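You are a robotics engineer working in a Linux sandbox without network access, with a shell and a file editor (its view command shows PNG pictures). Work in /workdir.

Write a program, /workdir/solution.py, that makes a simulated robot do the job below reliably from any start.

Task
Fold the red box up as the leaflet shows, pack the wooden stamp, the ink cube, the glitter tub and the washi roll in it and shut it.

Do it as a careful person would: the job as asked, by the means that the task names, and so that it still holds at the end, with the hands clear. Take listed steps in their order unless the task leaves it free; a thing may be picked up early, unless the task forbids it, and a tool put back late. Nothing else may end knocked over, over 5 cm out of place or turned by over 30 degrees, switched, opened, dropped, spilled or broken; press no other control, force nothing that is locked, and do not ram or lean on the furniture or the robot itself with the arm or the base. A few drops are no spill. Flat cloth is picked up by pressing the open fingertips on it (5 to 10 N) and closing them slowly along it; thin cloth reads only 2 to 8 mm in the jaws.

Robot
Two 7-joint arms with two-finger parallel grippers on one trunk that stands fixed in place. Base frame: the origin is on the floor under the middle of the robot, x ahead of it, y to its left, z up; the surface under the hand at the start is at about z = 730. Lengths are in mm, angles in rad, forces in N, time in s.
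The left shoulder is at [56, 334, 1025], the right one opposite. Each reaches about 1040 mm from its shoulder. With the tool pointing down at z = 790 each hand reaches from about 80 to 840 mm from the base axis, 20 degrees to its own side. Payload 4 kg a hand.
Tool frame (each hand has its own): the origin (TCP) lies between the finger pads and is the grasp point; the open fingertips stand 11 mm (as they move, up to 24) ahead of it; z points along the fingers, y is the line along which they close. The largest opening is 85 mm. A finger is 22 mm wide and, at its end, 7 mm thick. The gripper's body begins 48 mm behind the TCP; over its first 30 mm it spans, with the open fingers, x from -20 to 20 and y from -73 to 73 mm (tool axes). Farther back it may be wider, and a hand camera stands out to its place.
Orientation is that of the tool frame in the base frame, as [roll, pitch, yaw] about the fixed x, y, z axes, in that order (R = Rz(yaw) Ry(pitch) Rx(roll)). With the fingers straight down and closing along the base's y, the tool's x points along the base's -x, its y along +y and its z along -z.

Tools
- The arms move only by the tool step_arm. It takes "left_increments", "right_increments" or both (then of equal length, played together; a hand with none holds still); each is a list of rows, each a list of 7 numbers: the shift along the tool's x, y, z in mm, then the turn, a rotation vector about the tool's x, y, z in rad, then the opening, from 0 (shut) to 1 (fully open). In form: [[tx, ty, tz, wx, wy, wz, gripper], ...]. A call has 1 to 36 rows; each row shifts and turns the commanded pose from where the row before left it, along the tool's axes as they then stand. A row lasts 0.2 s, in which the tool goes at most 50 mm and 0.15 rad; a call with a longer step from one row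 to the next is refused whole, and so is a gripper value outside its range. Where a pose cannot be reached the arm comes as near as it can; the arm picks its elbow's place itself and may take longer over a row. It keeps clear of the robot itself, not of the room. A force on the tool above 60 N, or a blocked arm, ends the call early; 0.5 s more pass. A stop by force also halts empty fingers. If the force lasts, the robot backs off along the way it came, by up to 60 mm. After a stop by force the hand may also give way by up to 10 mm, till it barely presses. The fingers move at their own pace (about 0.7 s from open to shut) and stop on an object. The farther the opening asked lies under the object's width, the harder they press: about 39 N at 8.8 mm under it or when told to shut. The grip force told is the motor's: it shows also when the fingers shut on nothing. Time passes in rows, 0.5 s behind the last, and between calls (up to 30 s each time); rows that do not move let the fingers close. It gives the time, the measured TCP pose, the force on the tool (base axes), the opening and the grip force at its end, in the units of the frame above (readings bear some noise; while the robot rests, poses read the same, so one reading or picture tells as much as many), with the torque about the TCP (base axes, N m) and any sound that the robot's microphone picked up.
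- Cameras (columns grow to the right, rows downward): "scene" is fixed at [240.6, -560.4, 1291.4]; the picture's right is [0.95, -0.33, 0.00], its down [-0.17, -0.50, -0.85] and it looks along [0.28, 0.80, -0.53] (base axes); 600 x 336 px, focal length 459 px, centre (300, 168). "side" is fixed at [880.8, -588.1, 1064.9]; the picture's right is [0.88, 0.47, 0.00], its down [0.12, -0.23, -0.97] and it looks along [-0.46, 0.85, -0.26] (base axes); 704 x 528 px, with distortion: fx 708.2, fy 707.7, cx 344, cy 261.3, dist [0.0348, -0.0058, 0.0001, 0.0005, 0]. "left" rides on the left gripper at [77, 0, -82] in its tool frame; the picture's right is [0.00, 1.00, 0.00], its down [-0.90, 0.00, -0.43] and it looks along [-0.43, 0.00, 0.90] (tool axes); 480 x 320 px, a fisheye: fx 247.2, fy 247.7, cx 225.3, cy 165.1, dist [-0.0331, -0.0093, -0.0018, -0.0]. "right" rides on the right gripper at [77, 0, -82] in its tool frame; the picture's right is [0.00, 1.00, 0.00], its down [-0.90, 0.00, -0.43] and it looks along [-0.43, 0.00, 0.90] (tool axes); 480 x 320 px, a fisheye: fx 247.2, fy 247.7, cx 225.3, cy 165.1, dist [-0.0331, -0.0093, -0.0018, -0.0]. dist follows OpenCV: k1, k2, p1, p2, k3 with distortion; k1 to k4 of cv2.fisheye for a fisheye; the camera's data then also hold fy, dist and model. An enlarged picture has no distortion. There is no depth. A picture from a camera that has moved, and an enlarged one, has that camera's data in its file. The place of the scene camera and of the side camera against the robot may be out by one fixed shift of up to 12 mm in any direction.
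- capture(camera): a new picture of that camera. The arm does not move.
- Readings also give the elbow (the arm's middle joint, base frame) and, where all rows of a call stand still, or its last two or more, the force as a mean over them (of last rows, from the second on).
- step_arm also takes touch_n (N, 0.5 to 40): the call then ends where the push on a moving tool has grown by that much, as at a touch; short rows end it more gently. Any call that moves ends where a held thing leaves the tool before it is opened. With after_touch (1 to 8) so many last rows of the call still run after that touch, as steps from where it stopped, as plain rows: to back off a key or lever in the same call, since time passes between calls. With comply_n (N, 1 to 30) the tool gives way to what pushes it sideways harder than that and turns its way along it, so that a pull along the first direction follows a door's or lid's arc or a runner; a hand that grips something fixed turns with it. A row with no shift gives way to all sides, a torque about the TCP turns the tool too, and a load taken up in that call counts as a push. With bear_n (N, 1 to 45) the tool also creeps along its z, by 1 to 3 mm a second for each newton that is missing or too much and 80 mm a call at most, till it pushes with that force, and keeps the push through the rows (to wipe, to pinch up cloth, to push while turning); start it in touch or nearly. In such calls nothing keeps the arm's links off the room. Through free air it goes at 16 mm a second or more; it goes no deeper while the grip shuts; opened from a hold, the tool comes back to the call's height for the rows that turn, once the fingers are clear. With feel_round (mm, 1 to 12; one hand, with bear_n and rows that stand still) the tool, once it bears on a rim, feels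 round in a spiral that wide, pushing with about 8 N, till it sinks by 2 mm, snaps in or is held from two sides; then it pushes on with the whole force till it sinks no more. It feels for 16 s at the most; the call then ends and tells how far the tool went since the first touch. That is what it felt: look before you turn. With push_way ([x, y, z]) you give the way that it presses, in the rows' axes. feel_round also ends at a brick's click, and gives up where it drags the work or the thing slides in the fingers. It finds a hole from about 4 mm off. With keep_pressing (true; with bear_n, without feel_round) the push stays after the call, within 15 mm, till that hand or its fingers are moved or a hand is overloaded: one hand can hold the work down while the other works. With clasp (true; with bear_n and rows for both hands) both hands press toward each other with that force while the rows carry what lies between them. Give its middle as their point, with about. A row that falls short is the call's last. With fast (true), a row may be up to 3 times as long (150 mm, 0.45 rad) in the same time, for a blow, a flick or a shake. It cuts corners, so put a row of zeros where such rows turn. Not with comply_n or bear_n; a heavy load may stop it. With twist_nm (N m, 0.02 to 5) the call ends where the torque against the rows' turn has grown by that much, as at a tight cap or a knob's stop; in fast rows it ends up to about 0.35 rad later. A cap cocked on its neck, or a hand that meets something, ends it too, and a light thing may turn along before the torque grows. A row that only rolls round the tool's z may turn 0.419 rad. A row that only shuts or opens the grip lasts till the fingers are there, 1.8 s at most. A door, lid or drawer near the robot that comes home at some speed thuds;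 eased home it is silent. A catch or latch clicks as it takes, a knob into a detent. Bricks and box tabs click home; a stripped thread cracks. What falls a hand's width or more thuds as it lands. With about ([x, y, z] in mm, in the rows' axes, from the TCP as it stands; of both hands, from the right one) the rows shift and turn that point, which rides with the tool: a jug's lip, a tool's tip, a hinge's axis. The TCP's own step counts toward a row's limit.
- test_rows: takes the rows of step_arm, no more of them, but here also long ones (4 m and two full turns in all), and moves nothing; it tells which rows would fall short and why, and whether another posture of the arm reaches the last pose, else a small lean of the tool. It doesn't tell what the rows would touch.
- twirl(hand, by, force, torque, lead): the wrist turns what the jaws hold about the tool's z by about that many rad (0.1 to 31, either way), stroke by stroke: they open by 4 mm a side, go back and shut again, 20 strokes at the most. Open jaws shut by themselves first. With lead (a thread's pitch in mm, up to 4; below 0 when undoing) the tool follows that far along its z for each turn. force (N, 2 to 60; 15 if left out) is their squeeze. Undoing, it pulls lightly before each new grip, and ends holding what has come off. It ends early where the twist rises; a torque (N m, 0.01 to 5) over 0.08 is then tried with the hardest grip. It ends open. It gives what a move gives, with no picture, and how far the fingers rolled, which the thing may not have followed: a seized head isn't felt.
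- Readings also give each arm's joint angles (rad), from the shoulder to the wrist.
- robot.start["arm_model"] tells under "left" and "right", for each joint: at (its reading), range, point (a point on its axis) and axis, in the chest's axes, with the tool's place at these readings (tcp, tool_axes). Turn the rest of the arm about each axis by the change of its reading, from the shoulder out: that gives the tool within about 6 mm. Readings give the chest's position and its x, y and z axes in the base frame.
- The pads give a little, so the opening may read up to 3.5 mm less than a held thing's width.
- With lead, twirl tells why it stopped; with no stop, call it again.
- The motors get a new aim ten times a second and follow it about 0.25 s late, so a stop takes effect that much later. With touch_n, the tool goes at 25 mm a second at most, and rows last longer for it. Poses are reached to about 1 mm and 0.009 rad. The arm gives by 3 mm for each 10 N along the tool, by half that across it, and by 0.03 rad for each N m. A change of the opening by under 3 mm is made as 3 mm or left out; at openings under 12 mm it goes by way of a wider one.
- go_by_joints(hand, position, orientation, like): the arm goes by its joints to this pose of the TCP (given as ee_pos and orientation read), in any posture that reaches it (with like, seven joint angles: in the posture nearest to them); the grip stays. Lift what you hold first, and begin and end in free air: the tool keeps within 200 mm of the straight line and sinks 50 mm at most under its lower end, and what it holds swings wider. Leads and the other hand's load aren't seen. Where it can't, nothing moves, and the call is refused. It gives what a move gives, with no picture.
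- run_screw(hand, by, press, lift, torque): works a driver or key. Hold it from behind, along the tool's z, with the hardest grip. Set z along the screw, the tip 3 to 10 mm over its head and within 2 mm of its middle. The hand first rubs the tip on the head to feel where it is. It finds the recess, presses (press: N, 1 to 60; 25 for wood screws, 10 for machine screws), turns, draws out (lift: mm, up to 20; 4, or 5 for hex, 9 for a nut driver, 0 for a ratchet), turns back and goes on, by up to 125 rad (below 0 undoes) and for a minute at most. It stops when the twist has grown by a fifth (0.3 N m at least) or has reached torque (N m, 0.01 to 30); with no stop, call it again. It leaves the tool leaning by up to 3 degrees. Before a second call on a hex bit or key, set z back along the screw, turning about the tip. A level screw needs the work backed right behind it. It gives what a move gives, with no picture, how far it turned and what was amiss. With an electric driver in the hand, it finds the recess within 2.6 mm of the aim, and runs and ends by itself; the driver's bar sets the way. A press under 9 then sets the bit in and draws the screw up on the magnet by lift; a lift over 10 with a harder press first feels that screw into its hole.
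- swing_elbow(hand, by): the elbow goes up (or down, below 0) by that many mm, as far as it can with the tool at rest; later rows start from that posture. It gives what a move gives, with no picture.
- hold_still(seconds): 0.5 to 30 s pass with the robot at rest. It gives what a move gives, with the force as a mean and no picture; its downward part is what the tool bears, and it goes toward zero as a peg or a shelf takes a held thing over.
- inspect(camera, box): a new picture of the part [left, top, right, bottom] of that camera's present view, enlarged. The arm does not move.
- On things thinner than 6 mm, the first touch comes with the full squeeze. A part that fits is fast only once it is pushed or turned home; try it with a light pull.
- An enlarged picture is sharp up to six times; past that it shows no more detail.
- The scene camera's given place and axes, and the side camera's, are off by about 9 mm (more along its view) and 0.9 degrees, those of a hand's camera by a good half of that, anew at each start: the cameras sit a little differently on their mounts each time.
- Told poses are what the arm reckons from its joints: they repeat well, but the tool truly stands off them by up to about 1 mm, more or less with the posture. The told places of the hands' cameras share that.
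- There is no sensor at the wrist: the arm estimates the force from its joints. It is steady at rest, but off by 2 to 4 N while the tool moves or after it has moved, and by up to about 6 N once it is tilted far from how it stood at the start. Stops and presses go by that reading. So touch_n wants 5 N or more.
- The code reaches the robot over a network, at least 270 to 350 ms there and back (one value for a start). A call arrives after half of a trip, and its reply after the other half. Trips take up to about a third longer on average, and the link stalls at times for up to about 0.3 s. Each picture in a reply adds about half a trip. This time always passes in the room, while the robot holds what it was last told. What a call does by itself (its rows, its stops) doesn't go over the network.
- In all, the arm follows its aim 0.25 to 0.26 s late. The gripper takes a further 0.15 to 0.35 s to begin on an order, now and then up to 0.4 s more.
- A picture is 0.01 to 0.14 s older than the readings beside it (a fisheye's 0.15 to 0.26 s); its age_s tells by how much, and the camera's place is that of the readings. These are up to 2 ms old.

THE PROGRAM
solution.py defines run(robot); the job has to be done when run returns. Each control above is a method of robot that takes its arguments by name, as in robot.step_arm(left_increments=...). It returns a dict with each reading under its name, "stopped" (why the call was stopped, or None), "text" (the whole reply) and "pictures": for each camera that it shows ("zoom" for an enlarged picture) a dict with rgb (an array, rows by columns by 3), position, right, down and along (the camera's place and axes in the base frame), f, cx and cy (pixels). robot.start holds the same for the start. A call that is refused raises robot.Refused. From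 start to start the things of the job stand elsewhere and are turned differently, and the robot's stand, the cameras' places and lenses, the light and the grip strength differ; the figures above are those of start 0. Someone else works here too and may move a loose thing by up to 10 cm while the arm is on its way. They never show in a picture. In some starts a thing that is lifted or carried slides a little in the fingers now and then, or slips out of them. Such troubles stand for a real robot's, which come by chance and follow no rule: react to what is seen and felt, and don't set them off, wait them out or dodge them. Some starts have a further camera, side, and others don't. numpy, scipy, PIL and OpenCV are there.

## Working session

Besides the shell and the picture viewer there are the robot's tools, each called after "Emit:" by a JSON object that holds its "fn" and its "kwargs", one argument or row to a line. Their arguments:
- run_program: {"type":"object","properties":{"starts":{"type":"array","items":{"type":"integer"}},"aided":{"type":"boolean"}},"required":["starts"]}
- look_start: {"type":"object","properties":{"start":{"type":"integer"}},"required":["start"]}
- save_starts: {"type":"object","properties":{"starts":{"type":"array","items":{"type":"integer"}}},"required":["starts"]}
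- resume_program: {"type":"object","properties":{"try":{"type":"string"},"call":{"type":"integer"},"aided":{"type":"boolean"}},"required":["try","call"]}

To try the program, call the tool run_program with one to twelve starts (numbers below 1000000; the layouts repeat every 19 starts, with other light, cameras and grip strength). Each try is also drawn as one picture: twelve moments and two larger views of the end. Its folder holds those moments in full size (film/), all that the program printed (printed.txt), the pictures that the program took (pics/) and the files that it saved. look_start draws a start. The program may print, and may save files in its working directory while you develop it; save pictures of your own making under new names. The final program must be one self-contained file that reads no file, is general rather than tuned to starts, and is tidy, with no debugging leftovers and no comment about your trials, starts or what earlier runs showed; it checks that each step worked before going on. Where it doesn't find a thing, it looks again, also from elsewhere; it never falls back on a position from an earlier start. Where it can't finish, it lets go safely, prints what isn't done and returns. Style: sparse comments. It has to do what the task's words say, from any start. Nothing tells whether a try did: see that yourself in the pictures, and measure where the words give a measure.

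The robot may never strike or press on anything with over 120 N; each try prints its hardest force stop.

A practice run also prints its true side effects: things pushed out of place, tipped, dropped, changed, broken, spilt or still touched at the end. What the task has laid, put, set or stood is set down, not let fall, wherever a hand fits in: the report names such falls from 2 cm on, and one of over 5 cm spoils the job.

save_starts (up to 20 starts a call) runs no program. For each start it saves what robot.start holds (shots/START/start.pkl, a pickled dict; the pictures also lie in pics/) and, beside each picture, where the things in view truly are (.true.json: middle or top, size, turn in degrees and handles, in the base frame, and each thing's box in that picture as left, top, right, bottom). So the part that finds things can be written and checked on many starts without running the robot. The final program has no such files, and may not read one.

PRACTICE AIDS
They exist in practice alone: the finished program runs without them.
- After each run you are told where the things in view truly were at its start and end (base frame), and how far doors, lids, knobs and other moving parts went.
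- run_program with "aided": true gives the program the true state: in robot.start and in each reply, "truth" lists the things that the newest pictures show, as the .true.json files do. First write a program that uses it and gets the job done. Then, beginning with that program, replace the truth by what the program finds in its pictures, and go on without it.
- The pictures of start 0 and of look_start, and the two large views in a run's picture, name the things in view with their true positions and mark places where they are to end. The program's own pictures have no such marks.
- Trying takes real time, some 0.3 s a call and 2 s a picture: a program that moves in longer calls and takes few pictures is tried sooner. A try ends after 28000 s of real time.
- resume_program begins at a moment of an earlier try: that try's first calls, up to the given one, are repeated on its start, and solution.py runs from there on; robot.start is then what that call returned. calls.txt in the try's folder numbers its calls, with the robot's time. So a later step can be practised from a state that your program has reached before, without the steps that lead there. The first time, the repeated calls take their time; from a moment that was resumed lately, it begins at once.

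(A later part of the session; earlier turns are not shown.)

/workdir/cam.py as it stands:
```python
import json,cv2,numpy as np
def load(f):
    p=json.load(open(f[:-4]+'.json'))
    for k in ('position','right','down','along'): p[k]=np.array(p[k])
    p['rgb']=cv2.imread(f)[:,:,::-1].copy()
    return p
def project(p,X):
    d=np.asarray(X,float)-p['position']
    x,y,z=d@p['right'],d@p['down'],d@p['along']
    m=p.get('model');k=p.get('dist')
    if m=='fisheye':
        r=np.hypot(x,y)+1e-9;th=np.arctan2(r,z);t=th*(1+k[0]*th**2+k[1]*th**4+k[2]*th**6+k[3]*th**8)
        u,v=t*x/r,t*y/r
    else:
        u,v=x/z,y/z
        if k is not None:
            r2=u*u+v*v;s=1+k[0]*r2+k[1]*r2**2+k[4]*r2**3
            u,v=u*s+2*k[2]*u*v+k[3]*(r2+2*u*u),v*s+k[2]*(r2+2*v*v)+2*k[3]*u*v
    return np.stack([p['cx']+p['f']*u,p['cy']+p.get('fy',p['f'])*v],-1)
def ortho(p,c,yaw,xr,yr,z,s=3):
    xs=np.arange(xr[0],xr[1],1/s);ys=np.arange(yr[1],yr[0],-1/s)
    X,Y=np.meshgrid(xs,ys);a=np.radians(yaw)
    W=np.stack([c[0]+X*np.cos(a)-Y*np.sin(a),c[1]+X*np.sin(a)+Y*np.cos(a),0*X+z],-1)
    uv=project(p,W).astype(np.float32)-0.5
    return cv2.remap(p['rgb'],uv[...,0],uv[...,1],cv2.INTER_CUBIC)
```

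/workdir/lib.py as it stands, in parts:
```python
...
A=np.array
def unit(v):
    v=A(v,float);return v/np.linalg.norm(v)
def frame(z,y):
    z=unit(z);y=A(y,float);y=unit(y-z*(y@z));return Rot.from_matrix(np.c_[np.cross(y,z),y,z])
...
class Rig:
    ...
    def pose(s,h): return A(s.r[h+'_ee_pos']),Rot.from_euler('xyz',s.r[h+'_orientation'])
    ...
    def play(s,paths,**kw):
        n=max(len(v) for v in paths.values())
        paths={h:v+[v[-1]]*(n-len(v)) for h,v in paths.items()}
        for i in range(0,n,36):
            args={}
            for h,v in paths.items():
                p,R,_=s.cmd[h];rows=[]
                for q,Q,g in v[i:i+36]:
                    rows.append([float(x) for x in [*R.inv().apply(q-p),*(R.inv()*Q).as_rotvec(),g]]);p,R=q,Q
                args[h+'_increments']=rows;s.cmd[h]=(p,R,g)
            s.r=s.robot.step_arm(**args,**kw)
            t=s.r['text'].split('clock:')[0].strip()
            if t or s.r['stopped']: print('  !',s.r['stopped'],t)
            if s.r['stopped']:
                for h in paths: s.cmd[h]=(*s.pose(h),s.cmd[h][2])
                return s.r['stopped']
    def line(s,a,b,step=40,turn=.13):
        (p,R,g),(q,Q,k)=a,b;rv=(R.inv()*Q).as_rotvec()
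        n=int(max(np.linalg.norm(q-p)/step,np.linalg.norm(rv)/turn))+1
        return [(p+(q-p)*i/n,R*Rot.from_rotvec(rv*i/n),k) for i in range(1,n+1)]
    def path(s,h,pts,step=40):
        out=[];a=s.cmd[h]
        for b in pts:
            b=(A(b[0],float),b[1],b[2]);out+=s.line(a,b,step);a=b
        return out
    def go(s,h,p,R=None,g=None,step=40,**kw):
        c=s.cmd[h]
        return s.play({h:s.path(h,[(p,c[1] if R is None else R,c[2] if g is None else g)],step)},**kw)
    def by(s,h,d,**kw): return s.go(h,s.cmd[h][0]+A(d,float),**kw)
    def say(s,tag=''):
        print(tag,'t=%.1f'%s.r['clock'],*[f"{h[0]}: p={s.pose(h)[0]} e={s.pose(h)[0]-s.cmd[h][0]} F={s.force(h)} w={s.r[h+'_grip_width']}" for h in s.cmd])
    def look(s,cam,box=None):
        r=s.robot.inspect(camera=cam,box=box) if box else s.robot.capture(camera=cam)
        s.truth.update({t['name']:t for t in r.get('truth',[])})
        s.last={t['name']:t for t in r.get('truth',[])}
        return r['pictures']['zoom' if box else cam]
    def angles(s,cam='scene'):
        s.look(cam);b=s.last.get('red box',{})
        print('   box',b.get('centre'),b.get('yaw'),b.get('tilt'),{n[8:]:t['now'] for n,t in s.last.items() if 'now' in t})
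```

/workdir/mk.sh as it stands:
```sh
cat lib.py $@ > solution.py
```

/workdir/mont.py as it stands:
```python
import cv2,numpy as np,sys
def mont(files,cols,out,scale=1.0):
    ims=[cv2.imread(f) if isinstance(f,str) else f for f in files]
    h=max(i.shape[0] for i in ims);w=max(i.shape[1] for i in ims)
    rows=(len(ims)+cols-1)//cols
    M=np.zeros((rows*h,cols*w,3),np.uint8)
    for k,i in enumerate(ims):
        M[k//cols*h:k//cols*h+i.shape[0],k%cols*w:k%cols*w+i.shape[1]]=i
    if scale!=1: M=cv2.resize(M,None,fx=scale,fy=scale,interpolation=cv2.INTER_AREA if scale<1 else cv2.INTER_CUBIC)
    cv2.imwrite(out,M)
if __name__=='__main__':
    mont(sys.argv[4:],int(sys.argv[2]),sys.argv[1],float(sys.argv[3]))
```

View /workdir/v/a.png

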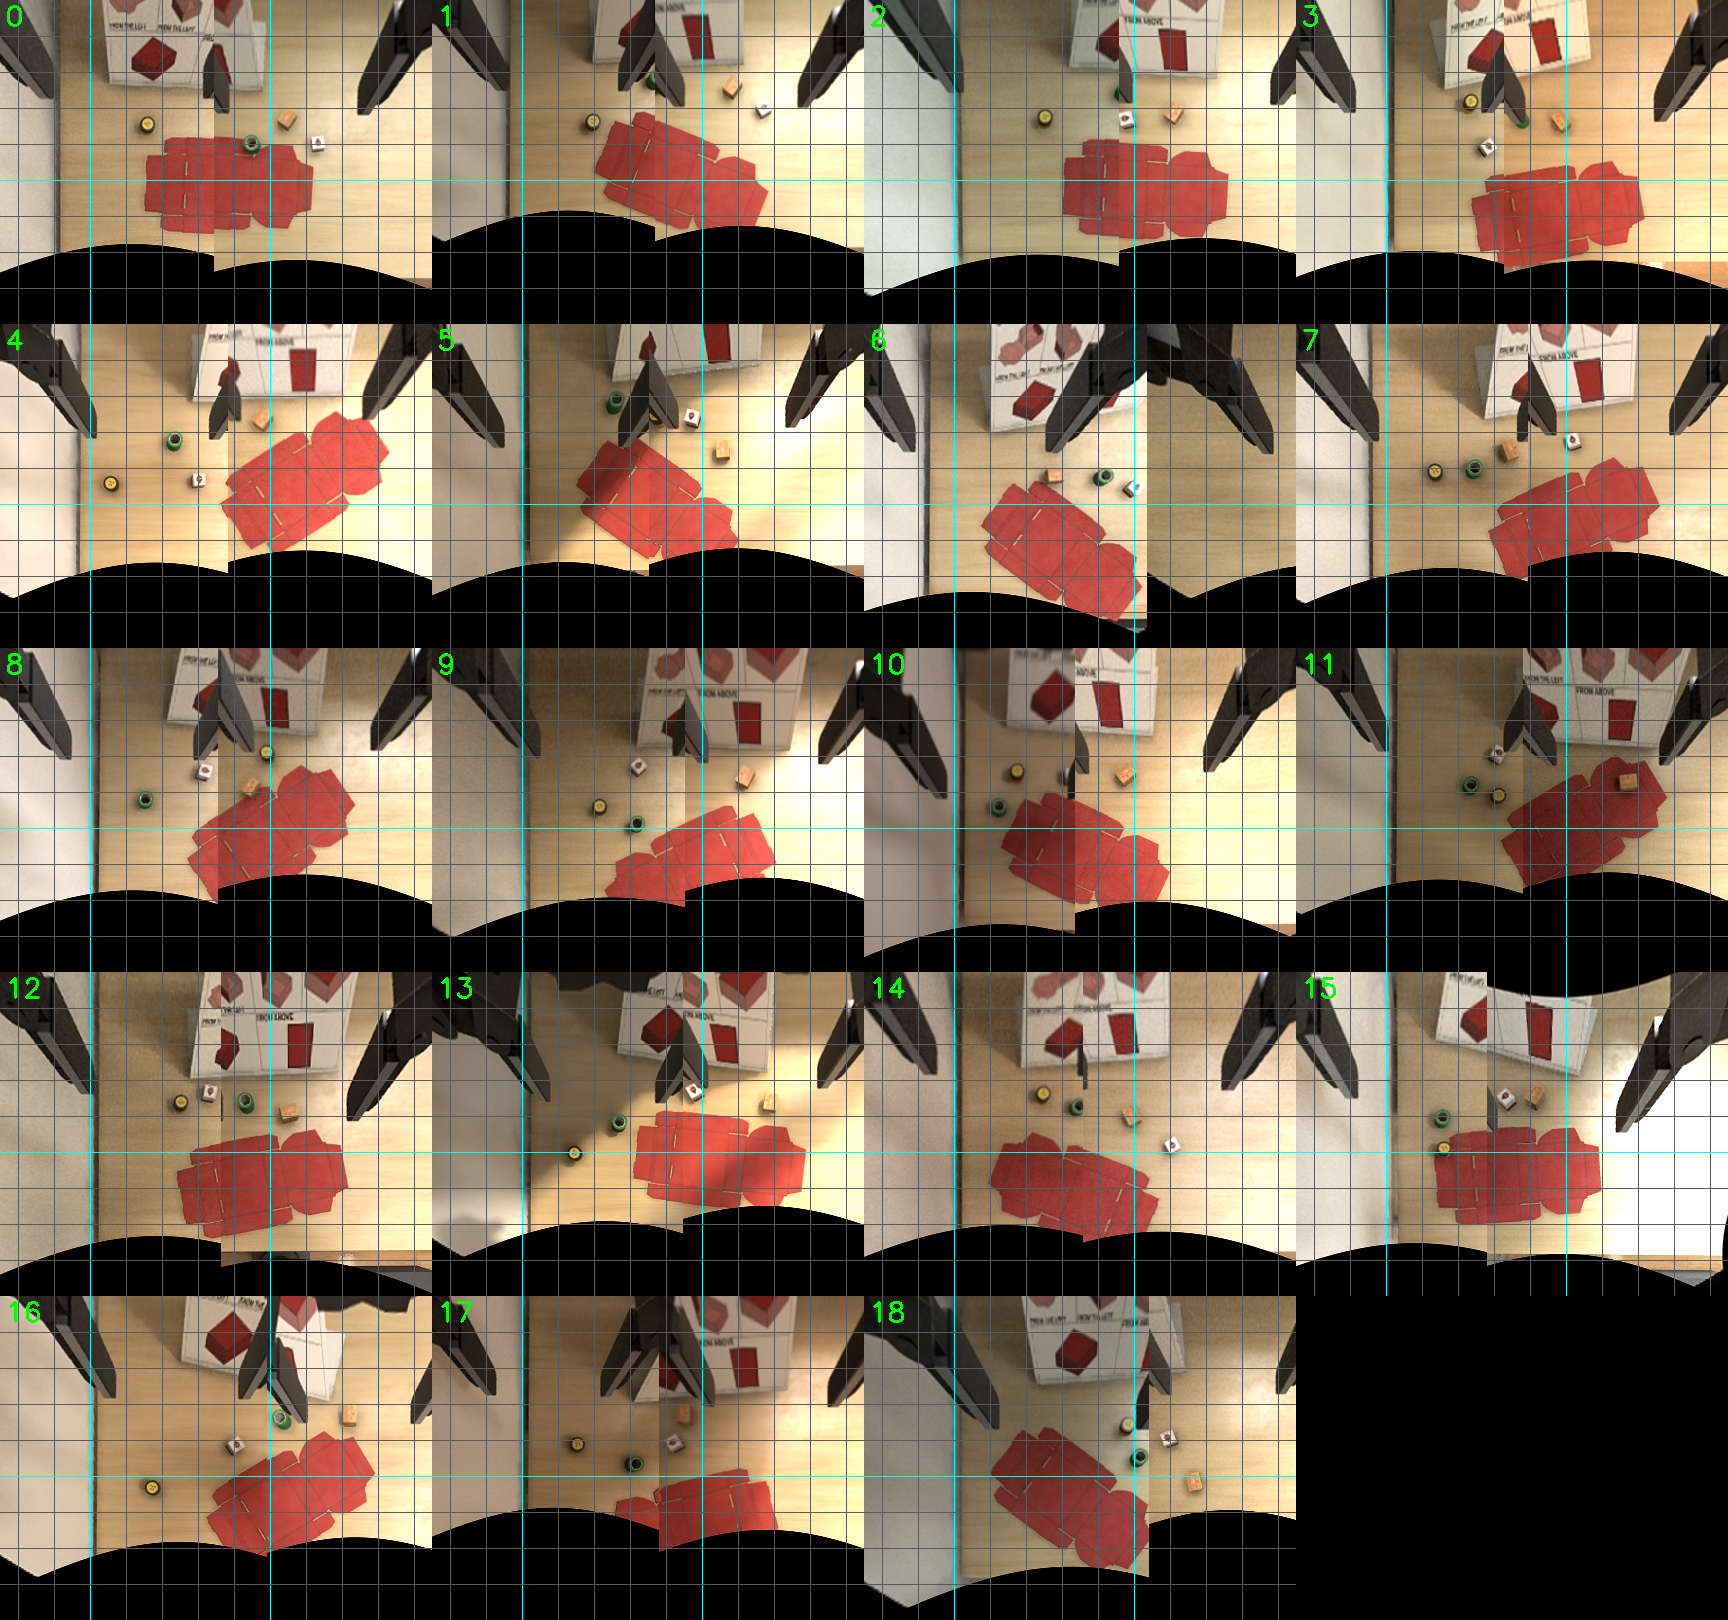

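```bash
cd /workdir; cat >> lib.py <<'E'
class Box:
    def __init__(s,x,y,yaw):
        s.o=A([x,y,730.]);s.R=Rot.from_euler('z',yaw,degrees=True)
    def p(s,*v): return s.o+s.R.apply(A(v,float).ravel())
    def d(s,*v): return s.R.apply(A(v,float).ravel())
    def inv(s,p): return s.R.inv().apply(p-s.o)
def truebox(T):
    b=T['red box'];P=[];W=[]
    M={'lid flap':(0,272.4),'inner wall':(0,-150.2),'lid':(0,186.3),'wall top':(0,-123),'front wall':(0,-95.4),'back wall':(0,95.6)}
    P=[(0,0)];W=[b['centre'][:2]]
    for n,v in M.items():
        if 'red box '+n in T: P.append(v);W.append(T['red box '+n]['centre'][:2])
    P=A(P)@[1,1j];W=A(W)@[1,1j]
    r=np.sum((W-W.mean())*np.conj(P-P.mean()));r/=abs(r);o=W.mean()-r*P.mean()
    return Box(o.real,o.imag,np.degrees(np.angle(r)))
def tip(p,R,g=0): return (A(p,float)-R.apply([0,0,23.6]),R,g)
def sync(g):
    for h in g.cmd:
        g.cmd[h]=(*g.pose(h),g.cmd[h][2])
E
cat > e.py <<'E'
def run(robot):
    g=Rig(robot)
    B=truebox({t['name']:t for t in robot.start['truth']});print(B.o,B.R.as_euler('xyz',True))
    RL=frame(B.d(0,np.sin(.35),-np.cos(.35)),B.d(0,-1,0))
    RR=frame(B.d(0,0,-1),B.d(0,-1,0))
    g.play({'left':g.path('left',[tip(B.p(0,-50,40),RL)]),'right':g.path('right',[tip(B.p(147,50,30),RR)])});g.say();print(g.r['left_elbow'],g.r['right_elbow'])
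    g.go('left',*tip(B.p(0,-50,10),RL))
    g.by('left',[0,0,-12],step=2,touch_n=5);g.say('hold')
    g.by('left',[0,0,-5]);g.say('hold')
    g.go('right',*tip(B.p(147,50,5),RR))
    g.by('right',[0,0,-12],step=2,touch_n=5);g.say('table')
    g.by('right',[0,0,.3])
    g.by('right',B.d(-12,0,0),step=1,touch_n=5);g.say('edge');print(B.inv(g.pose('right')[0]))
    g.angles()
    p0=B.inv(g.cmd['right'][0])
    def at(a,pre):
        a=np.radians(a);return (B.p(p0+[(48-pre)*np.cos(a)-48,0,(48-pre)*np.sin(a)]),RR,0)
    g.play({'right':[at(0,1)]});g.say('pre')
    for a0,a1 in ((0,10),(10,30),(30,50)):
        g.play({'right':[at(a,1) for a in np.linspace(a0,a1,6)]});g.say(str(a1));g.angles()
    g.look('right')
    for X in (100,80,65):
        g.go('right',*tip(B.p(X+11,50,35),RR),step=5);g.say(str(X));g.angles()
        g.go('right',*tip(B.p(135+11,50,35),RR),step=5);g.say('back');g.angles()
    g.look('right')
E
sh mk.sh e.py
```

```text
(no output)
```

Emit:
{"fn": "run_program", "kwargs": {
  "starts": [2],
  "aided": true
}}

```text
start 2: the program ran to its end; ended at 45 s after 30 calls; force stops 0; side effects: kitbox is still touched; picture: runs/006_start2/film.png
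truly, at the start (base frame, mm): red box middle [473.0, 32.0, 732.0], turned 177.0 degrees; wooden stamp middle [677.0, -115.0, 740.0], turned 57.0 degrees; red box inside top [473.0, 30.0, 733.0], turned 177.0 degrees; ink cube middle [658.0, 8.0, 739.0], turned -166.0 degrees; glitter tub middle [653.0, 254.0, 741.0], turned 74.0 degrees; washi roll middle [725.0, 47.0, 740.0], turned 58.0 degrees; red box left lid wing middle [558.0, -162.0, 731.0], turned to 0.0 degrees (shut 90.0, open 0.0); red box lid middle [463.0, -154.0, 731.0], turned to 0.1 degrees (shut 90.0, open 0.0); red box lid flap middle [459.0, -240.0, 731.0], turned to -0.0 degrees (shut 90.0, open 0.0); red box back wall middle [468.0, -64.0, 732.0], turned to -0.1 degrees (shut 90.0, open 0.0); red box left back ear middle [573.0, -69.0, 732.0], turned to -0.0 degrees (shut 90.0, open 0.0); red box right lid wing middle [368.0, -153.0, 731.0], turned to 0.0 degrees (shut 90.0, open 0.0); red box inner wall middle [480.0, 182.0, 732.0], turned to 0.0 degrees (shut 90.0, open 0.0); red box wall top middle [479.0, 155.0, 732.0], turned to 0.0 degrees (shut 90.0, open 0.0); red box front wall middle [477.0, 127.0, 732.0], turned to -0.0 degrees (shut 90.0, open 0.0); red box right back ear middle [363.0, -58.0, 732.0], turned to -0.0 degrees (shut 90.0, open 0.0)
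truly, at the end (base frame, mm): red box middle [477.0, 33.0, 731.0], turned 178.0 degrees; wooden stamp middle [677.0, -115.0, 740.0], turned 57.0 degrees; red box inside top [477.0, 31.0, 733.0], turned 178.0 degrees; ink cube middle [658.0, 8.0, 739.0], turned -166.0 degrees; glitter tub middle [653.0, 254.0, 741.0], turned 74.0 degrees; washi roll middle [725.0, 47.0, 740.0], turned 58.0 degrees; red box front wall middle [480.0, 128.0, 732.0], turned to 0.0 degrees (shut 90.0, open 0.0); red box wall top middle [481.0, 156.0, 732.0], turned to -0.0 degrees (shut 90.0, open 0.0); red box right back ear middle [369.0, -60.0, 732.0], turned to 0.0 degrees (shut 90.0, open 0.0); red box right side middle [372.0, 36.0, 732.0], turned to 0.0 degrees (shut 90.0, open 0.0); red box inner wall middle [482.0, 183.0, 732.0], turned to -0.0 degrees (shut 90.0, open 0.0); red box right front ear middle [375.0, 133.0, 732.0], turned to 0.0 degrees (shut 90.0, open 0.0); red box left front ear middle [586.0, 127.0, 732.0], turned to 0.0 degrees (shut 90.0, open 0.0); red box left side middle [583.0, 30.0, 732.0], turned to 0.0 degrees (shut 90.0, open 0.0); red box back wall middle [475.0, -63.0, 731.0], turned to -0.0 degrees (shut 90.0, open 0.0); red box right lid wing middle [377.0, -154.0, 731.0], turned to 0.0 degrees (shut 90.0, open 0.0)
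truly, parts that move: red box left lid wing turns from 90 (shut) to 0 (open) degrees: 0 at the start, 0 to 0 on the way, 0 at the end; red box lid turns from 90 (shut) to 0 (open) degrees: 0.1 at the start, 0.1 to 0.1 on the way, 0.1 at the end; red box lid flap turns from 90 (shut) to 0 (open) degrees: -0 at the start, -0 to -0 on the way, -0 at the end; red box back wall turns from 90 (shut) to 0 (open) degrees: -0.1 at the start, -0.1 to -0 on the way, -0 at the end; red box left back ear turns from 90 (shut) to 0 (open) degrees: -0 at the start, -0 to -0 on the way, -0 at the end; red box right lid wing turns from 90 (shut) to 0 (open) degrees: 0 at the start, 0 to 0 on the way, 0 at the end; red box inner wall turns from 90 (shut) to 0 (open) degrees: 0 at the start, 0 to 0 on the way, -0 at the end; red box wall top turns from 90 (shut) to 0 (open) degrees: 0 at the start, 0 to 0 on the way, -0 at the end
.0, 'wall top': 0.0, 'right back ear': 0.0, 'right side': 0.0, 'inner wall': -0.0, 'right front ear': 0.0, 'left front ear': 0.0, 'left side': 0.0, 'back wall': -0.0, 'right lid wing': 0.0}
100 t=25.0 l: p=[475.5  89.9 757.7] e=[0.  0.1 5.1] F=[0.5 0.  2.7] w=0.0 r: p=[360.  -12.6 788.3] e=[ 0.8 -0.1 -0.3] F=[ 0.8  0.8 -1.2] w=0.0
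   box [477.0, 33.0, 732.0] 178.0 0 {'front wall': 0.0, 'wall top': 0.0, 'right back ear': 0.0, 'right side': 0.0, 'inner wall': -0.0, 'right front ear': 0.0, 'left front ear': 0.0, 'left side': 0.0, 'back wall': -0.0, 'right lid wing': 0.0}
back t=28.0 l: p=[475.5  89.9 757.7] e=[0.  0.1 5.1] F=[0.3 0.2 2.7] w=0.0 r: p=[324.7 -10.7 788.4] e=[ 0.4  0.  -0.2] F=[ 1.8  2.7 -0.5] w=0.0
   box [477.0, 33.0, 731.0] 178.0 0 {'front wall': 0.0, 'wall top': 0.0, 'right side': 0.0, 'right back ear': 0.0, 'inner wall': -0.0, 'right front ear': 0.0, 'left front ear': 0.0, 'left side': 0.0, 'back wall': -0.0, 'right lid wing': 0.0}
80 t=31.7 l: p=[475.5  89.9 757.7] e=[0.  0.1 5.1] F=[ 0.6 -0.1  2.8] w=0.0 r: p=[379.7 -13.4 788.4] e=[ 0.5  0.1 -0.2] F=[-0.3  0.7 -0.1] w=0.0
   box [477.0, 33.0, 731.0] 178.0 0 {'front wall': 0.0, 'wall top': 0.0, 'right back ear': 0.0, 'right side': 0.0, 'inner wall': -0.0, 'right front ear': 0.0, 'left front ear': 0.0, 'back wall': -0.0, 'left side': 0.0, 'right lid wing': 0.0}
back t=35.4 l: p=[475.5  89.9 757.7] e=[0.  0.1 5.1] F=[0.5 0.  2.7] w=0.0 r: p=[324.5 -10.9 788.6] e=[ 0.2 -0.2  0. ] F=[1.7 0.7 0.9] w=0.0
   box [477.0, 33.0, 731.0] 178.0 0 {'front wall': 0.0, 'wall top': 0.0, 'right back ear': 0.0, 'right side': 0.0, 'inner wall': -0.0, 'right front ear': 0.0, 'left front ear': 0.0, 'left side': 0.0, 'back wall': -0.0, 'right lid wing': 0.0}
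65 t=39.8 l: p=[475.5  89.9 757.7] e=[0.  0.1 5.1] F=[ 0.6 -0.1  2.7] w=0.0 r: p=[394.6 -14.1 788.8] e=[0.4 0.1 0.2] F=[0.  0.9 0.6] w=0.0
   box [477.0, 33.0, 731.0] 178.0 0 {'front wall': 0.0, 'wall top': -0.0, 'right back ear': 0.0, 'right side': 0.0, 'inner wall': -0.0, 'back wall': -0.0, 'right front ear': 0.0, 'left front ear': 0.0, 'left side': 0.0, 'right lid wing': 0.0}
back t=44.1 l: p=[475.5  89.9 757.7] e=[0.  0.1 5.1] F=[ 0.3 -0.2  2.6] w=0.0 r: p=[324.7 -11.2 788.8] e=[ 0.4 -0.5  0.2] F=[2.3 0.7 0.4] w=0.0
   box [477.0, 33.0, 731.0] 178.0 0 {'front wall': 0.0, 'wall top': -0.0, 'right back ear': 0.0, 'right side': 0.0, 'inner wall': -0.0, 'right front ear': 0.0, 'left front ear': 0.0, 'left side': 0.0, 'back wall': -0.0, 'right lid wing': 0.0}
```

```bash
cd /workdir; cut -c1-200 runs/006_start2/printed.txt | head -18
```

```text
[472.6  31.9 730. ] [  0.    0.  177.1]
 t=2.8 l: p=[475.5  90.1 791.8] e=[-0.   0.2 -0.4] F=[0.4 0.2 0.6] w=0.0 r: p=[321.8 -10.8 783. ] e=[-1.5 -0.1 -0.6] F=[1.  0.2 0.2] w=0.0
[358.0, 360.0, 1321.3] [312.9, -207.0, 1338.2]
  ! stopped in row 6 (left hand): the force on the tool changed by as much as was asked; the commanded pose now lies on the row's line, as far along as the tool got 
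hold t=5.9 l: p=[475.5  89.8 757.6] e=[0. 0. 0.] F=[-0.5 -0.2  2. ] w=0.0 r: p=[323.3 -10.6 783.4] e=[ 0.   0.1 -0.2] F=[ 1.5  1.7 -0.3] w=0.0
hold t=6.9 l: p=[475.6  90.  756.9] e=[0.1 0.2 4.3] F=[-2.4  0.9 10. ] w=0.0 r: p=[323.2 -10.6 783.5] e=[-0.1  0.1 -0.1] F=[ 1.4  1.9 -0.4] w=0.0
  ! stopped in row 6 (right hand): the force on the tool changed by as much as was asked; the commanded pose now lies on the row's line, as far along as the tool got 
table t=9.9 l: p=[475.4  89.9 757.7] e=[-0.1  0.1  5.1] F=[ 0.1 -0.7  2.5] w=0.0 r: p=[322.6 -10.7 753.8] e=[0. 0. 0.] F=[1.4 1.7 0.5] w=0.0
edge t=14.2 l: p=[475.9  90.2 757.9] e=[0.4 0.4 5.3] F=[1.5 0.3 2.8] w=0.0 r: p=[334.6 -11.5 754.2] e=[ 0.  -0.2  0.1] F=[-1.6  1.  -0.8] w=0.0
[135.7  50.3  24.2]
   box [476.0, 32.0, 731.0] 178.0 0 {'front wall': 0.0, 'right back ear': 0.0, 'right side': -0.0, 'wall top': 0.0, 'inner wall': -0.0, 'right front ear': 0.0, 'left front ear': 0.0, 'left side': 0.0,
pre t=15.8 l: p=[475.6  90.  757.8] e=[0.1 0.2 5.2] F=[1.3 0.4 2.6] w=0.0 r: p=[336.1 -10.7 754.2] e=[0.5 0.7 0.1] F=[-1.9  0.8 -0.2] w=0.0
10 t=17.8 l: p=[475.5  89.9 757.7] e=[0.  0.1 5.1] F=[1.  0.1 2.7] w=0.0 r: p=[336.9 -11.4 762.7] e=[ 0.6 -0.   0.4] F=[ 0.6  1.1 -1.2] w=0.0
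   box [477.0, 33.0, 732.0] 178.0 0 {'front wall': 0.0, 'right back ear': 0.0, 'right side': 0.0, 'wall top': 0.0, 'inner wall': -0.0, 'right front ear': 0.0, 'left front ear': 0.0, 'left side': 0.0, 
30 t=20.3 l: p=[475.5  89.9 757.7] e=[0.  0.1 5.1] F=[ 0.6 -0.1  2.6] w=0.0 r: p=[342.6 -12.1 778. ] e=[ 0.7 -0.4  0.4] F=[ 0.   0.1 -1.3] w=0.0
   box [477.0, 33.0, 732.0] 178.0 0 {'front wall': 0.0, 'wall top': 0.0, 'right back ear': 0.0, 'right side': 0.0, 'inner wall': -0.0, 'right front ear': 0.0, 'left front ear': 0.0, 'left side': 0.0, 
50 t=22.8 l: p=[475.5  89.9 757.7] e=[0.  0.1 5.1] F=[ 0.5 -0.1  2.9] w=0.0 r: p=[352.5 -12.  790.2] e=[0.1 0.2 0.1] F=[ 0.8  2.  -0.4] w=0.0
   box [477.0, 33.0, 732.0] 178.0 0 {'front wall': 0.0, 'wall top': 0.0, 'right back ear': 0.0, 'right side': 0.0, 'inner wall': -0.0, 'right front ear': 0.0, 'left front ear': 0.0, 'left side': 0.0, 
```

```bash
cd /workdir; python3 - <<'E'
s=open('lib.py').read()
s=s.replace("""print('   box',b.get('centre'),b.get('yaw'),b.get('tilt'),{n[8:]:t['now'] for n,t in s.last.items() if 'now' in t})""",
"""print('   box',b.get('centre'),b.get('yaw'),b.get('tilt'),{n[8:]:t['now'] for n,t in s.last.items() if abs(t.get('now',0))>.3})""")
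s=s.replace("if t or s.r['stopped']: print('  !',s.r['stopped'],t)","if t or (s.r['stopped'] and 'as was asked' not in s.r['stopped']): print('  !',s.r['stopped'],t)")
s=s.replace("def say(s,tag=''):","def say(s,tag='',hs=('left','right')):").replace("for h in s.cmd])\n    def look","for h in hs])\n    def look")
s+='''
def press(g,h,f):
    g.play({h:[g.cmd[h]]*3},bear_n=f,keep_pressing=True);print(g.r['text'].split('stops so far')[-1][-300:] if 0 else '',end='')
    g.cmd[h]=(*g.pose(h),g.cmd[h][2])
'''
open('lib.py','w').write(s)
s=open('e.py').read()
s=s.replace("g.by('left',[0,0,-5]);g.say('hold')","press(g,'left',20);g.say('hold');print(g.r['text'])")
s=s.replace("touch_n=5);g.say('edge')","touch_n=6);g.say('edge')").replace("at(0,1)","at(0,1.5)").replace("at(a,1)","at(a,1.5)")
s=s.replace("for X in (100,80,65):","for X in (100,80,65) if g.last['red box right side']['now']>10 else ():")
open('e.py','w').write(s)
E
sh mk.sh e.py
```

```text
(no output)
```

Emit:
{"fn": "run_program", "kwargs": {
  "starts": [2],
  "aided": true
}}

```text
start 2: the program ran to its end; ended at 25 s after 18 calls; force stops 0; side effects: kitbox is still touched; picture: runs/007_start2/film.png
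truly, at the start (base frame, mm): red box middle [473.0, 32.0, 732.0], turned 177.0 degrees; wooden stamp middle [677.0, -115.0, 740.0], turned 57.0 degrees; red box inside top [473.0, 30.0, 733.0], turned 177.0 degrees; ink cube middle [658.0, 8.0, 739.0], turned -166.0 degrees; glitter tub middle [653.0, 254.0, 741.0], turned 74.0 degrees; washi roll middle [725.0, 47.0, 740.0], turned 58.0 degrees; red box left lid wing middle [558.0, -162.0, 731.0], turned to 0.0 degrees (shut 90.0, open 0.0); red box lid middle [463.0, -154.0, 731.0], turned to 0.1 degrees (shut 90.0, open 0.0); red box lid flap middle [459.0, -240.0, 731.0], turned to -0.0 degrees (shut 90.0, open 0.0); red box back wall middle [468.0, -64.0, 732.0], turned to -0.1 degrees (shut 90.0, open 0.0); red box left back ear middle [573.0, -69.0, 732.0], turned to -0.0 degrees (shut 90.0, open 0.0); red box right lid wing middle [368.0, -153.0, 731.0], turned to 0.0 degrees (shut 90.0, open 0.0); red box inner wall middle [480.0, 182.0, 732.0], turned to 0.0 degrees (shut 90.0, open 0.0); red box wall top middle [479.0, 155.0, 732.0], turned to 0.0 degrees (shut 90.0, open 0.0); red box front wall middle [477.0, 127.0, 732.0], turned to -0.0 degrees (shut 90.0, open 0.0); red box right back ear middle [363.0, -58.0, 732.0], turned to -0.0 degrees (shut 90.0, open 0.0)
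truly, at the end (base frame, mm): red box middle [474.0, 30.0, 731.0], turned 178.0 degrees; wooden stamp middle [677.0, -115.0, 740.0], turned 57.0 degrees; red box inside top [474.0, 29.0, 733.0], turned 178.0 degrees; ink cube middle [658.0, 8.0, 739.0], turned -166.0 degrees; glitter tub middle [653.0, 254.0, 741.0], turned 74.0 degrees; washi roll middle [725.0, 47.0, 740.0], turned 58.0 degrees; red box front wall middle [478.0, 126.0, 732.0], turned to 0.0 degrees (shut 90.0, open 0.0); red box wall top middle [479.0, 153.0, 732.0], turned to 0.0 degrees (shut 90.0, open 0.0); red box right back ear middle [365.0, -60.0, 732.0], turned to 0.0 degrees (shut 90.0, open 0.0); red box right side middle [369.0, 35.0, 732.0], turned to 1.1 degrees (shut 90.0, open 0.0); red box inner wall middle [481.0, 180.0, 732.0], turned to -0.0 degrees (shut 90.0, open 0.0); red box right front ear middle [373.0, 132.0, 732.0], turned to 0.0 degrees (shut 90.0, open 0.0); red box left front ear middle [584.0, 123.0, 732.0], turned to 0.0 degrees (shut 90.0, open 0.0); red box left side middle [580.0, 26.0, 732.0], turned to 0.0 degrees (shut 90.0, open 0.0); red box back wall middle [470.0, -65.0, 731.0], turned to 0.0 degrees (shut 90.0, open 0.0); red box right lid wing middle [371.0, -155.0, 732.0], turned to 0.0 degrees (shut 90.0, open 0.0)
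truly, parts that move: red box left lid wing turns from 90 (shut) to 0 (open) degrees: 0 at the start, 0 to 0 on the way, 0 at the end; red box lid turns from 90 (shut) to 0 (open) degrees: 0.1 at the start, 0.1 to 0.1 on the way, 0.1 at the end; red box lid flap turns from 90 (shut) to 0 (open) degrees: -0 at the start, -0 to -0 on the way, -0 at the end; red box back wall turns from 90 (shut) to 0 (open) degrees: -0.1 at the start, -0.1 to -0 on the way, 0 at the end; red box left back ear turns from 90 (shut) to 0 (open) degrees: -0 at the start, -0 to -0 on the way, -0 at the end; red box right lid wing turns from 90 (shut) to 0 (open) degrees: 0 at the start, 0 to 0 on the way, 0 at the end; red box inner wall turns from 90 (shut) to 0 (open) degrees: 0 at the start, 0 to 0 on the way, -0 at the end; red box wall top turns from 90 (shut) to 0 (open) degrees: 0 at the start, 0 to 0 on the way, 0 at the end
 [  0.    0.  177.1]
 t=2.8 l: p=[475.5  90.1 791.8] e=[-0.   0.2 -0.4] F=[0.4 0.2 0.6] w=0.0 r: p=[321.8 -10.8 783. ] e=[-1.5 -0.1 -0.6] F=[1.  0.2 0.2] w=0.0
[358.0, 360.0, 1321.3] [312.9, -207.0, 1338.2]
hold t=5.9 l: p=[475.5  89.8 757.6] e=[0. 0. 0.] F=[-0.5 -0.2  2. ] w=0.0 r: p=[323.3 -10.6 783.4] e=[ 0.   0.1 -0.2] F=[ 1.5  1.7 -0.3] w=0.0
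hold t=7.3 l: p=[475.6  89.9 756.6] e=[0. 0. 0.] F=[-3.4  6.5 17.8] w=0.0 r: p=[323.1 -10.6 783.5] e=[-0.2  0.1 -0.1] F=[ 1.4  1.7 -0.2] w=0.0
clock: 7.3
left_ee_pos: [475.6, 89.9, 756.6]
left_orientation: [-2.795, 0.002, 3.091]
left_contact_force: [-3.4, 6.5, 17.8]
left_mean force: [-3.05, 4.77, 14.38]
left_still pressing with: 20
left_ft_torque: [0.11, -0.05, -0.15]
left_grip_width: 0.0
left_grip_force: 15.9
left_joint angles: [-0.054, 0.869, -0.553, 1.864, 0.201, 0.401, 2.705]
left_elbow: [378.0, 354.1, 1299.1]
right_ee_pos: [323.1, -10.6, 783.5]
right_orientation: [3.14, -0.003, 3.093]
right_contact_force: [1.4, 1.7, -0.2]
right_mean force: [1.42, 1.75, -0.37]
right_ft_torque: [-0.32, 0.12, 0.07]
right_grip_width: 0.0
right_grip_force: 14.8
right_joint angles: [0.473, 0.74, -0.597, 1.943, 0.656, 0.663, 1.609]
right_elbow: [312.9, -208.0, 1338.1]
left joints allow a turn about the tool's z of: [1.222, -6.283]
chest position: [-0.3, -0.0, 1024.6]
chest axes: [[1.0, 0.0, 0.0003], [0.0, 1.0, -0.0001], [-0.0003, 0.0001, 1.0]]
table t=10.2 l: p=[475.6  89.8 756.6] e=[ 0.  -0.1  0. ] F=[-3.6  6.4 18.4] w=0.0 r: p=[323.1 -10.1 754.2] e=[0. 0. 0.] F=[ 1.7  1.2 -0.1] w=0.0
edge t=14.6 l: p=[476.5  88.9 756.5] e=[ 0.9 -1.  -0.1] F=[-2.7  5.1 19.2] w=0.0 r: p=[331.6 -12.  754.4] e=[0. 0. 0.] F=[ 0.5  1.3 -0.4] w=0.0
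[138.6  50.9  24.4]
   box [474.0, 31.0, 731.0] 177.0 0 {}
pre t=16.1 l: p=[476.6  88.8 756.5] e=[ 1.  -1.1 -0.1] F=[-2.5  4.9 19.3] w=0.0 r: p=[331.6 -11.1 754. ] e=[-1.5  1.  -0.4] F=[-2.5  0.4  0. ] w=0.0
10 t=18.1 l: p=[476.7  88.7 756.5] e=[ 1.1 -1.2 -0.1] F=[-2.5  4.7 19.4] w=0.0 r: p=[333.8 -11.  762.1] e=[-0.   1.1 -0.4] F=[ 0.3  1.2 -0.6] w=0.0
   box [474.0, 30.0, 731.0] 178.0 0 {'right side': 1.1}
30 t=20.6 l: p=[476.7  88.6 756.5] e=[ 1.1 -1.3 -0.1] F=[-2.5  4.8 19.2] w=0.0 r: p=[339.  -11.7 777.5] e=[-0.3  0.7 -0.1] F=[ 0.3  1.3 -1.8] w=0.0
   box [474.0, 30.0, 731.0] 178.0 0 {'right side': 1.1}
50 t=23.1 l: p=[476.8  88.6 756.5] e=[ 1.2 -1.3 -0.1] F=[-2.2  4.4 19. ] w=0.0 r: p=[349.3 -11.8 790.3] e=[-0.4  1.1  0.3] F=[ 0.8  0.7 -1.2] w=0.0
   box [474.0, 30.0, 731.0] 178.0 0 {'right side': 1.1}
```

```bash
cd /workdir; cat shots/2/pics/000_scene.json; echo; cat shots/2/pics/000_side.json; cat > e.py <<'E'
def pix(p,X):
    d=A(X)-p['position'];return A([p['cx'],p['cy']])+p['f']*A([d@p['right'],d@p['down']])/(d@p['along'])
def run(robot):
    g=Rig(robot)
    c=robot.start['pictures']['side']
    P=A([520,-200,900.])
    a=P-c['position'];a[2]=0;a=unit(a)
    if a[1]<0:a=-a
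    for R,gr in ((frame([0,0,-1],a),0),(frame([0,0,-1],np.cross([0,0,1],a)*np.sign(a[0])),0),(None,.5),(None,1)):
        g.go('right',P,R,gr);g.by('right',[0,0,0]);g.by('right',[0,0,0]);print(g.r['right_ee_pos'],g.r['right_orientation'],g.r['right_grip_width'])
        u,v=pix(c,P+[0,0,90]);g.look('side',[max(0,int(u-200)),max(0,int(v-150)),int(u+200),int(v+150)])
        u,v=pix(c,P+[0,0,10]);g.look('side',[int(u-60),int(v-45),int(u+60),int(v+45)])
E
sh mk.sh e.py
```

```text
{"position": [345.3, -588.8, 1377.6], "right": [0.9617, -0.2743, 0.0], "down": [-0.1875, -0.6575, -0.7297], "along": [0.2001, 0.7017, -0.6837], "f": 414.0, "cx": 300.0, "cy": 168.0, "age_s": 0.035}
{"position": [-8.4, -1341.5, 1400.5], "right": [0.9109, -0.4127, 0.0], "down": [-0.1451, -0.3203, -0.9361], "along": [0.3863, 0.8527, -0.3517], "f": 708.2, "cx": 344.0, "cy": 261.3, "fy": 707.7, "dist": [0.0348, -0.0058, 0.0001, 0.0005, 0], "model": "radial", "age_s": 0.028}
```

Emit:
{"fn": "run_program", "kwargs": {
  "starts": [0],
  "aided": true
}}

```text
start 0: the program ran to its end; ended at 20 s after 20 calls; force stops 0; side effects: none; picture: runs/008_start0/film.png
truly, at the start (base frame, mm): red box middle [486.0, 173.0, 731.0], turned 177.0 degrees; wooden stamp middle [658.0, -48.0, 740.0], turned -124.0 degrees; red box inside top [486.0, 171.0, 733.0], turned 177.0 degrees; ink cube middle [593.0, -132.0, 739.0], turned -83.0 degrees; glitter tub middle [643.0, 343.0, 741.0], turned -142.0 degrees; washi roll middle [588.0, 46.0, 743.0], turned -158.0 degrees; red box lid flap middle [473.0, -99.0, 731.0], turned to 0.0 degrees (shut 90.0, open 0.0); red box inner wall middle [493.0, 323.0, 731.0], turned to -0.0 degrees (shut 90.0, open 0.0); red box lid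 middle [477.0, -13.0, 731.0], turned to 0.0 degrees (shut 90.0, open 0.0); red box wall top middle [492.0, 296.0, 731.0], turned to -0.0 degrees (shut 90.0, open 0.0); red box right lid wing middle [382.0, -12.0, 731.0], turned to 0.0 degrees (shut 90.0, open 0.0); red box front wall middle [491.0, 268.0, 731.0], turned to -0.0 degrees (shut 90.0, open 0.0); red box left lid wing middle [572.0, -21.0, 731.0], turned to -0.0 degrees (shut 90.0, open 0.0); red box left front ear middle [596.0, 265.0, 731.0], turned to -0.0 degrees (shut 90.0, open 0.0); red box right front ear middle [385.0, 275.0, 731.0], turned to -0.0 degrees (shut 90.0, open 0.0); red box back wall middle [482.0, 77.0, 731.0], turned to -0.0 degrees (shut 90.0, open 0.0)
truly, at the end (base frame, mm): red box middle [486.0, 173.0, 731.0], turned 177.0 degrees; wooden stamp middle [658.0, -48.0, 740.0], turned -124.0 degrees; red box inside top [486.0, 171.0, 733.0], turned 177.0 degrees; ink cube middle [593.0, -132.0, 739.0], turned -83.0 degrees; glitter tub middle [643.0, 343.0, 741.0], turned -142.0 degrees; washi roll middle [588.0, 46.0, 743.0], turned -158.0 degrees; red box lid flap middle [473.0, -99.0, 731.0], turned to 0.0 degrees (shut 90.0, open 0.0); red box left lid wing middle [572.0, -21.0, 731.0], turned to -0.0 degrees (shut 90.0, open 0.0); red box lid middle [477.0, -13.0, 731.0], turned to 0.0 degrees (shut 90.0, open 0.0); red box right lid wing middle [382.0, -12.0, 731.0], turned to 0.0 degrees (shut 90.0, open 0.0); red box back wall middle [482.0, 77.0, 731.0], turned to -0.0 degrees (shut 90.0, open 0.0); red box left back ear middle [587.0, 73.0, 731.0], turned to -0.0 degrees (shut 90.0, open 0.0); red box inner wall middle [493.0, 323.0, 731.0], turned to -0.0 degrees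 (shut 90.0, open 0.0); red box wall top middle [492.0, 296.0, 731.0], turned to -0.0 degrees (shut 90.0, open 0.0); red box front wall middle [491.0, 268.0, 731.0], turned to -0.0 degrees (shut 90.0, open 0.0); red box right back ear middle [376.0, 83.0, 731.0], turned to 0.0 degrees (shut 90.0, open 0.0)
truly, parts that move: red box lid flap turns from 90 (shut) to 0 (open) degrees: 0 at the start, 0 to 0 on the way, 0 at the end; red box inner wall turns from 90 (shut) to 0 (open) degrees: -0 at the start, -0 to -0 on the way, -0 at the end; red box lid turns from 90 (shut) to 0 (open) degrees: 0 at the start, 0 to 0 on the way, 0 at the end; red box wall top turns from 90 (shut) to 0 (open) degrees: -0 at the start, -0 to -0 on the way, -0 at the end; red box right lid wing turns from 90 (shut) to 0 (open) degrees: 0 at the start, 0 to 0 on the way, 0 at the end; red box front wall turns from 90 (shut) to 0 (open) degrees: -0 at the start, -0 to -0 on the way, -0 at the end; red box left lid wing turns from 90 (shut) to 0 (open) degrees: -0 at the start, -0 to -0 on the way, -0 at the end; red box left front ear turns from 90 (shut) to 0 (open) degrees: -0 at the start, -0 to -0 on the way, -0 at the end
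[519.9, -200.3, 900.1] [-3.14, 0.002, -2.394] 0.0
[519.7, -200.5, 899.7] [-3.138, 0.0, 2.32] 0.0
[519.7, -200.5, 899.7] [-3.138, 0.0, 2.32] 42.4
[519.7, -200.5, 899.7] [-3.138, 0.0, 2.32] 84.8
```

```bash
cd /workdir; python3 - <<'E'
from cam import *
from mont import mont
import glob
fs=sorted(glob.glob('runs/008_start0/pics/*zoom.png'))
P=np.array([520,-200,900.])
def plane(p,xr,zr,s):
    a=P-p['position'];a[2]=0;a/=np.linalg.norm(a);u=np.cross(a,[0,0,1])
    X,Z=np.meshgrid(np.arange(xr[0],xr[1],1/s),np.arange(zr[1],zr[0],-1/s))
    W=P+X[...,None]*u+Z[...,None]*np.array([0,0,1.])
    uv=project(p,W).astype(np.float32)-.5
    o=cv2.remap(p['rgb'],uv[...,0],uv[...,1],cv2.INTER_CUBIC)[:,:,::-1]
    o=np.clip((o/255.)**.6*300,0,255).astype(np.uint8).copy()
    st=50 if s<4 else 10
    for x in range(-200,201,st): cv2.line(o,(int((x-xr[0])*s),0),(int((x-xr[0])*s),2000),(255,255,0),1)
    for z in range(-200,301,st): cv2.line(o,(0,int((zr[1]-z)*s)),(2000,int((zr[1]-z)*s)),(255,255,0),1)
    return o
ims=[plane(load(f),(-120,120),(-35,205),2) for f in fs[0::2]]+[plane(load(f),(-40,40),(-35,45),6) for f in fs[1::2]]
mont(ims,4,'v/a.png')
E
```

```text
(no output)
```

View /workdir/v/a.png

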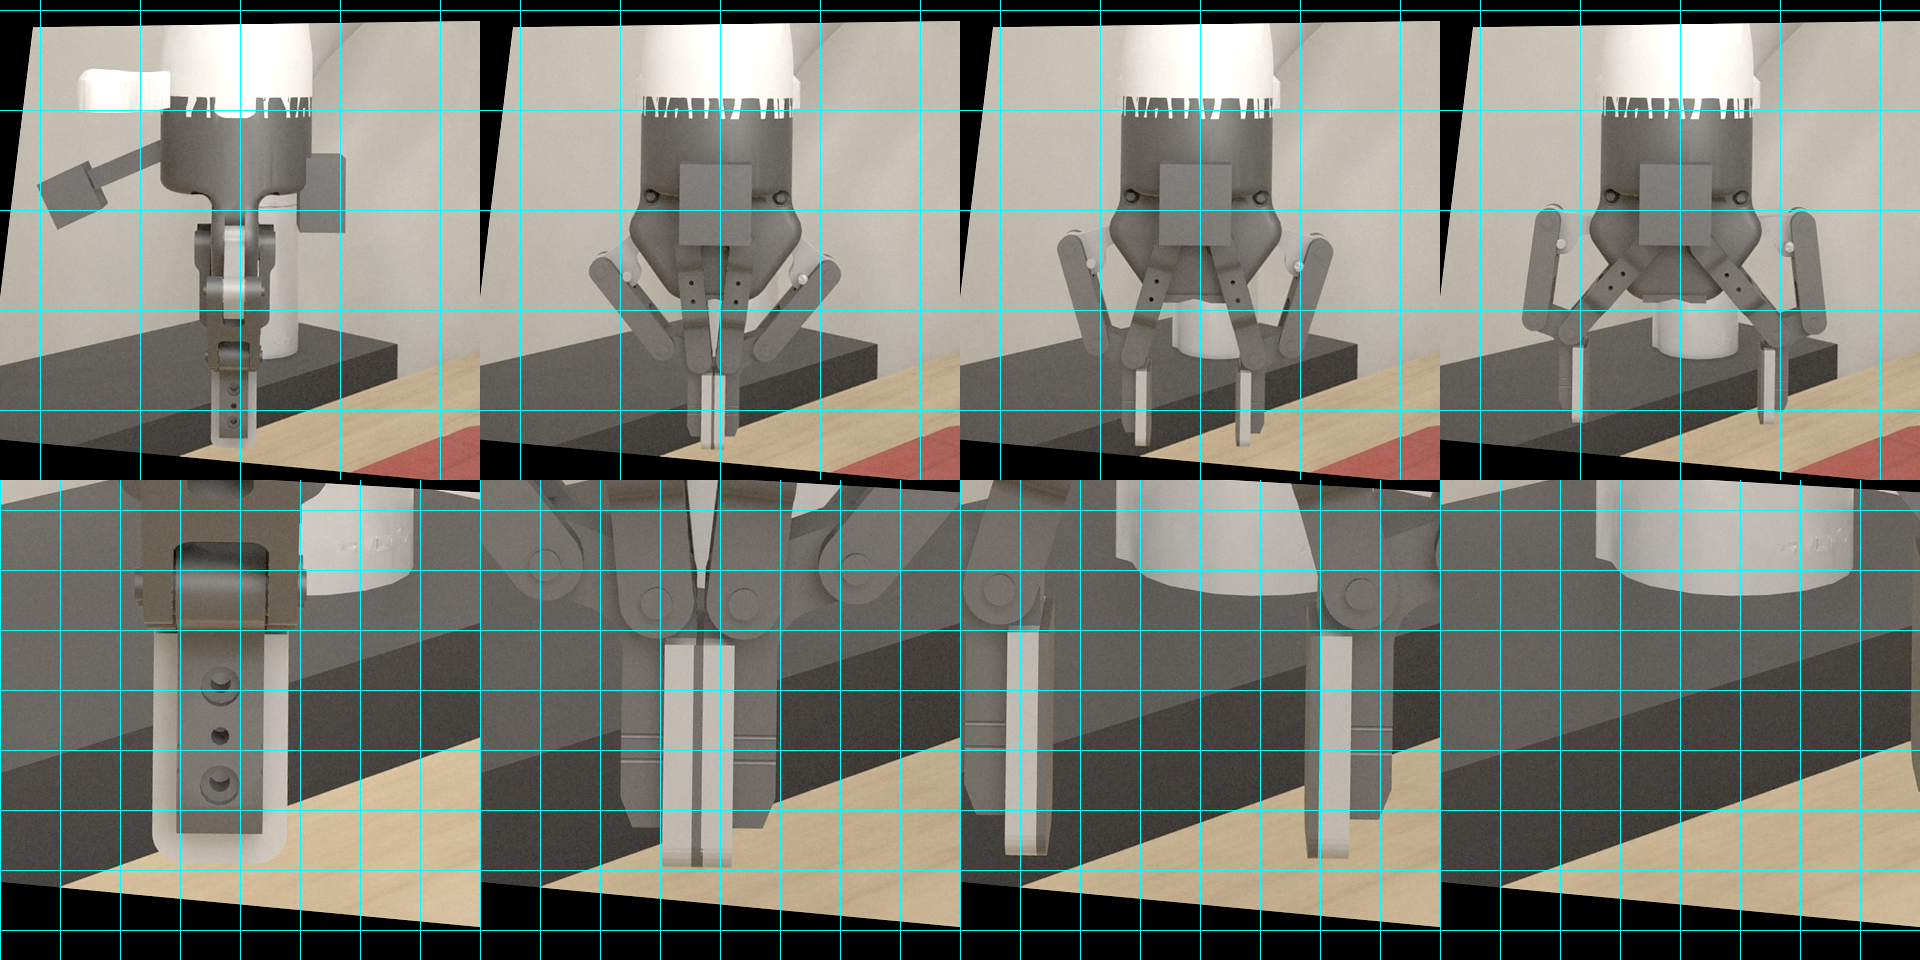

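```bash
cd /workdir; cat > e.py <<'E'
def run(robot):
    g=Rig(robot)
    B=truebox({t['name']:t for t in robot.start['truth']})
    RL=frame(B.d(0,np.sin(.3),-np.cos(.3)),B.d(0,-1,0))
    RR=frame(B.d(0,0,-1),B.d(0,-1,0))
    g.play({'left':g.path('left',[tip(B.p(-40,20,40),RL)]),'right':g.path('right',[tip(B.p(147,20,30),RR)])})
    g.go('left',*tip(B.p(-40,20,10),RL))
    g.by('left',[0,0,-12],step=2,touch_n=5)
    press(g,'left',30);g.say('hold')
    g.go('right',*tip(B.p(147,20,5),RR))
    g.by('right',[0,0,-12],step=2,touch_n=5);g.say('table')
    g.by('right',B.d(-12,0,0),step=1,touch_n=6);g.say('edge');print(B.inv(g.pose('right')[0]))
    g.angles()
    p0=B.inv(g.cmd['right'][0])
    def at(a,pre):
        a=np.radians(a);return (B.p(p0+[(48-pre)*np.cos(a)-48,0,(48-pre)*np.sin(a)]),RR,0)
    g.play({'right':[at(0,4)]});g.say('pre')
    for a0,a1 in ((0,3),(3,6),(6,10),(10,30),(30,50)):
        g.play({'right':[at(a,4-a/25) for a in np.linspace(a0,a1,6)]});g.say(str(a1),['right']);g.angles()
    g.look('right')
    for X in (100,80,65) if g.last['red box right side']['now']>10 else ():
        g.go('right',*tip(B.p(X+11,20,35),RR),step=5);g.say(str(X),['right']);g.angles()
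        g.go('right',*tip(B.p(135+11,20,35),RR),step=5);g.angles()
E
sh mk.sh e.py
```

```text
(no output)
```

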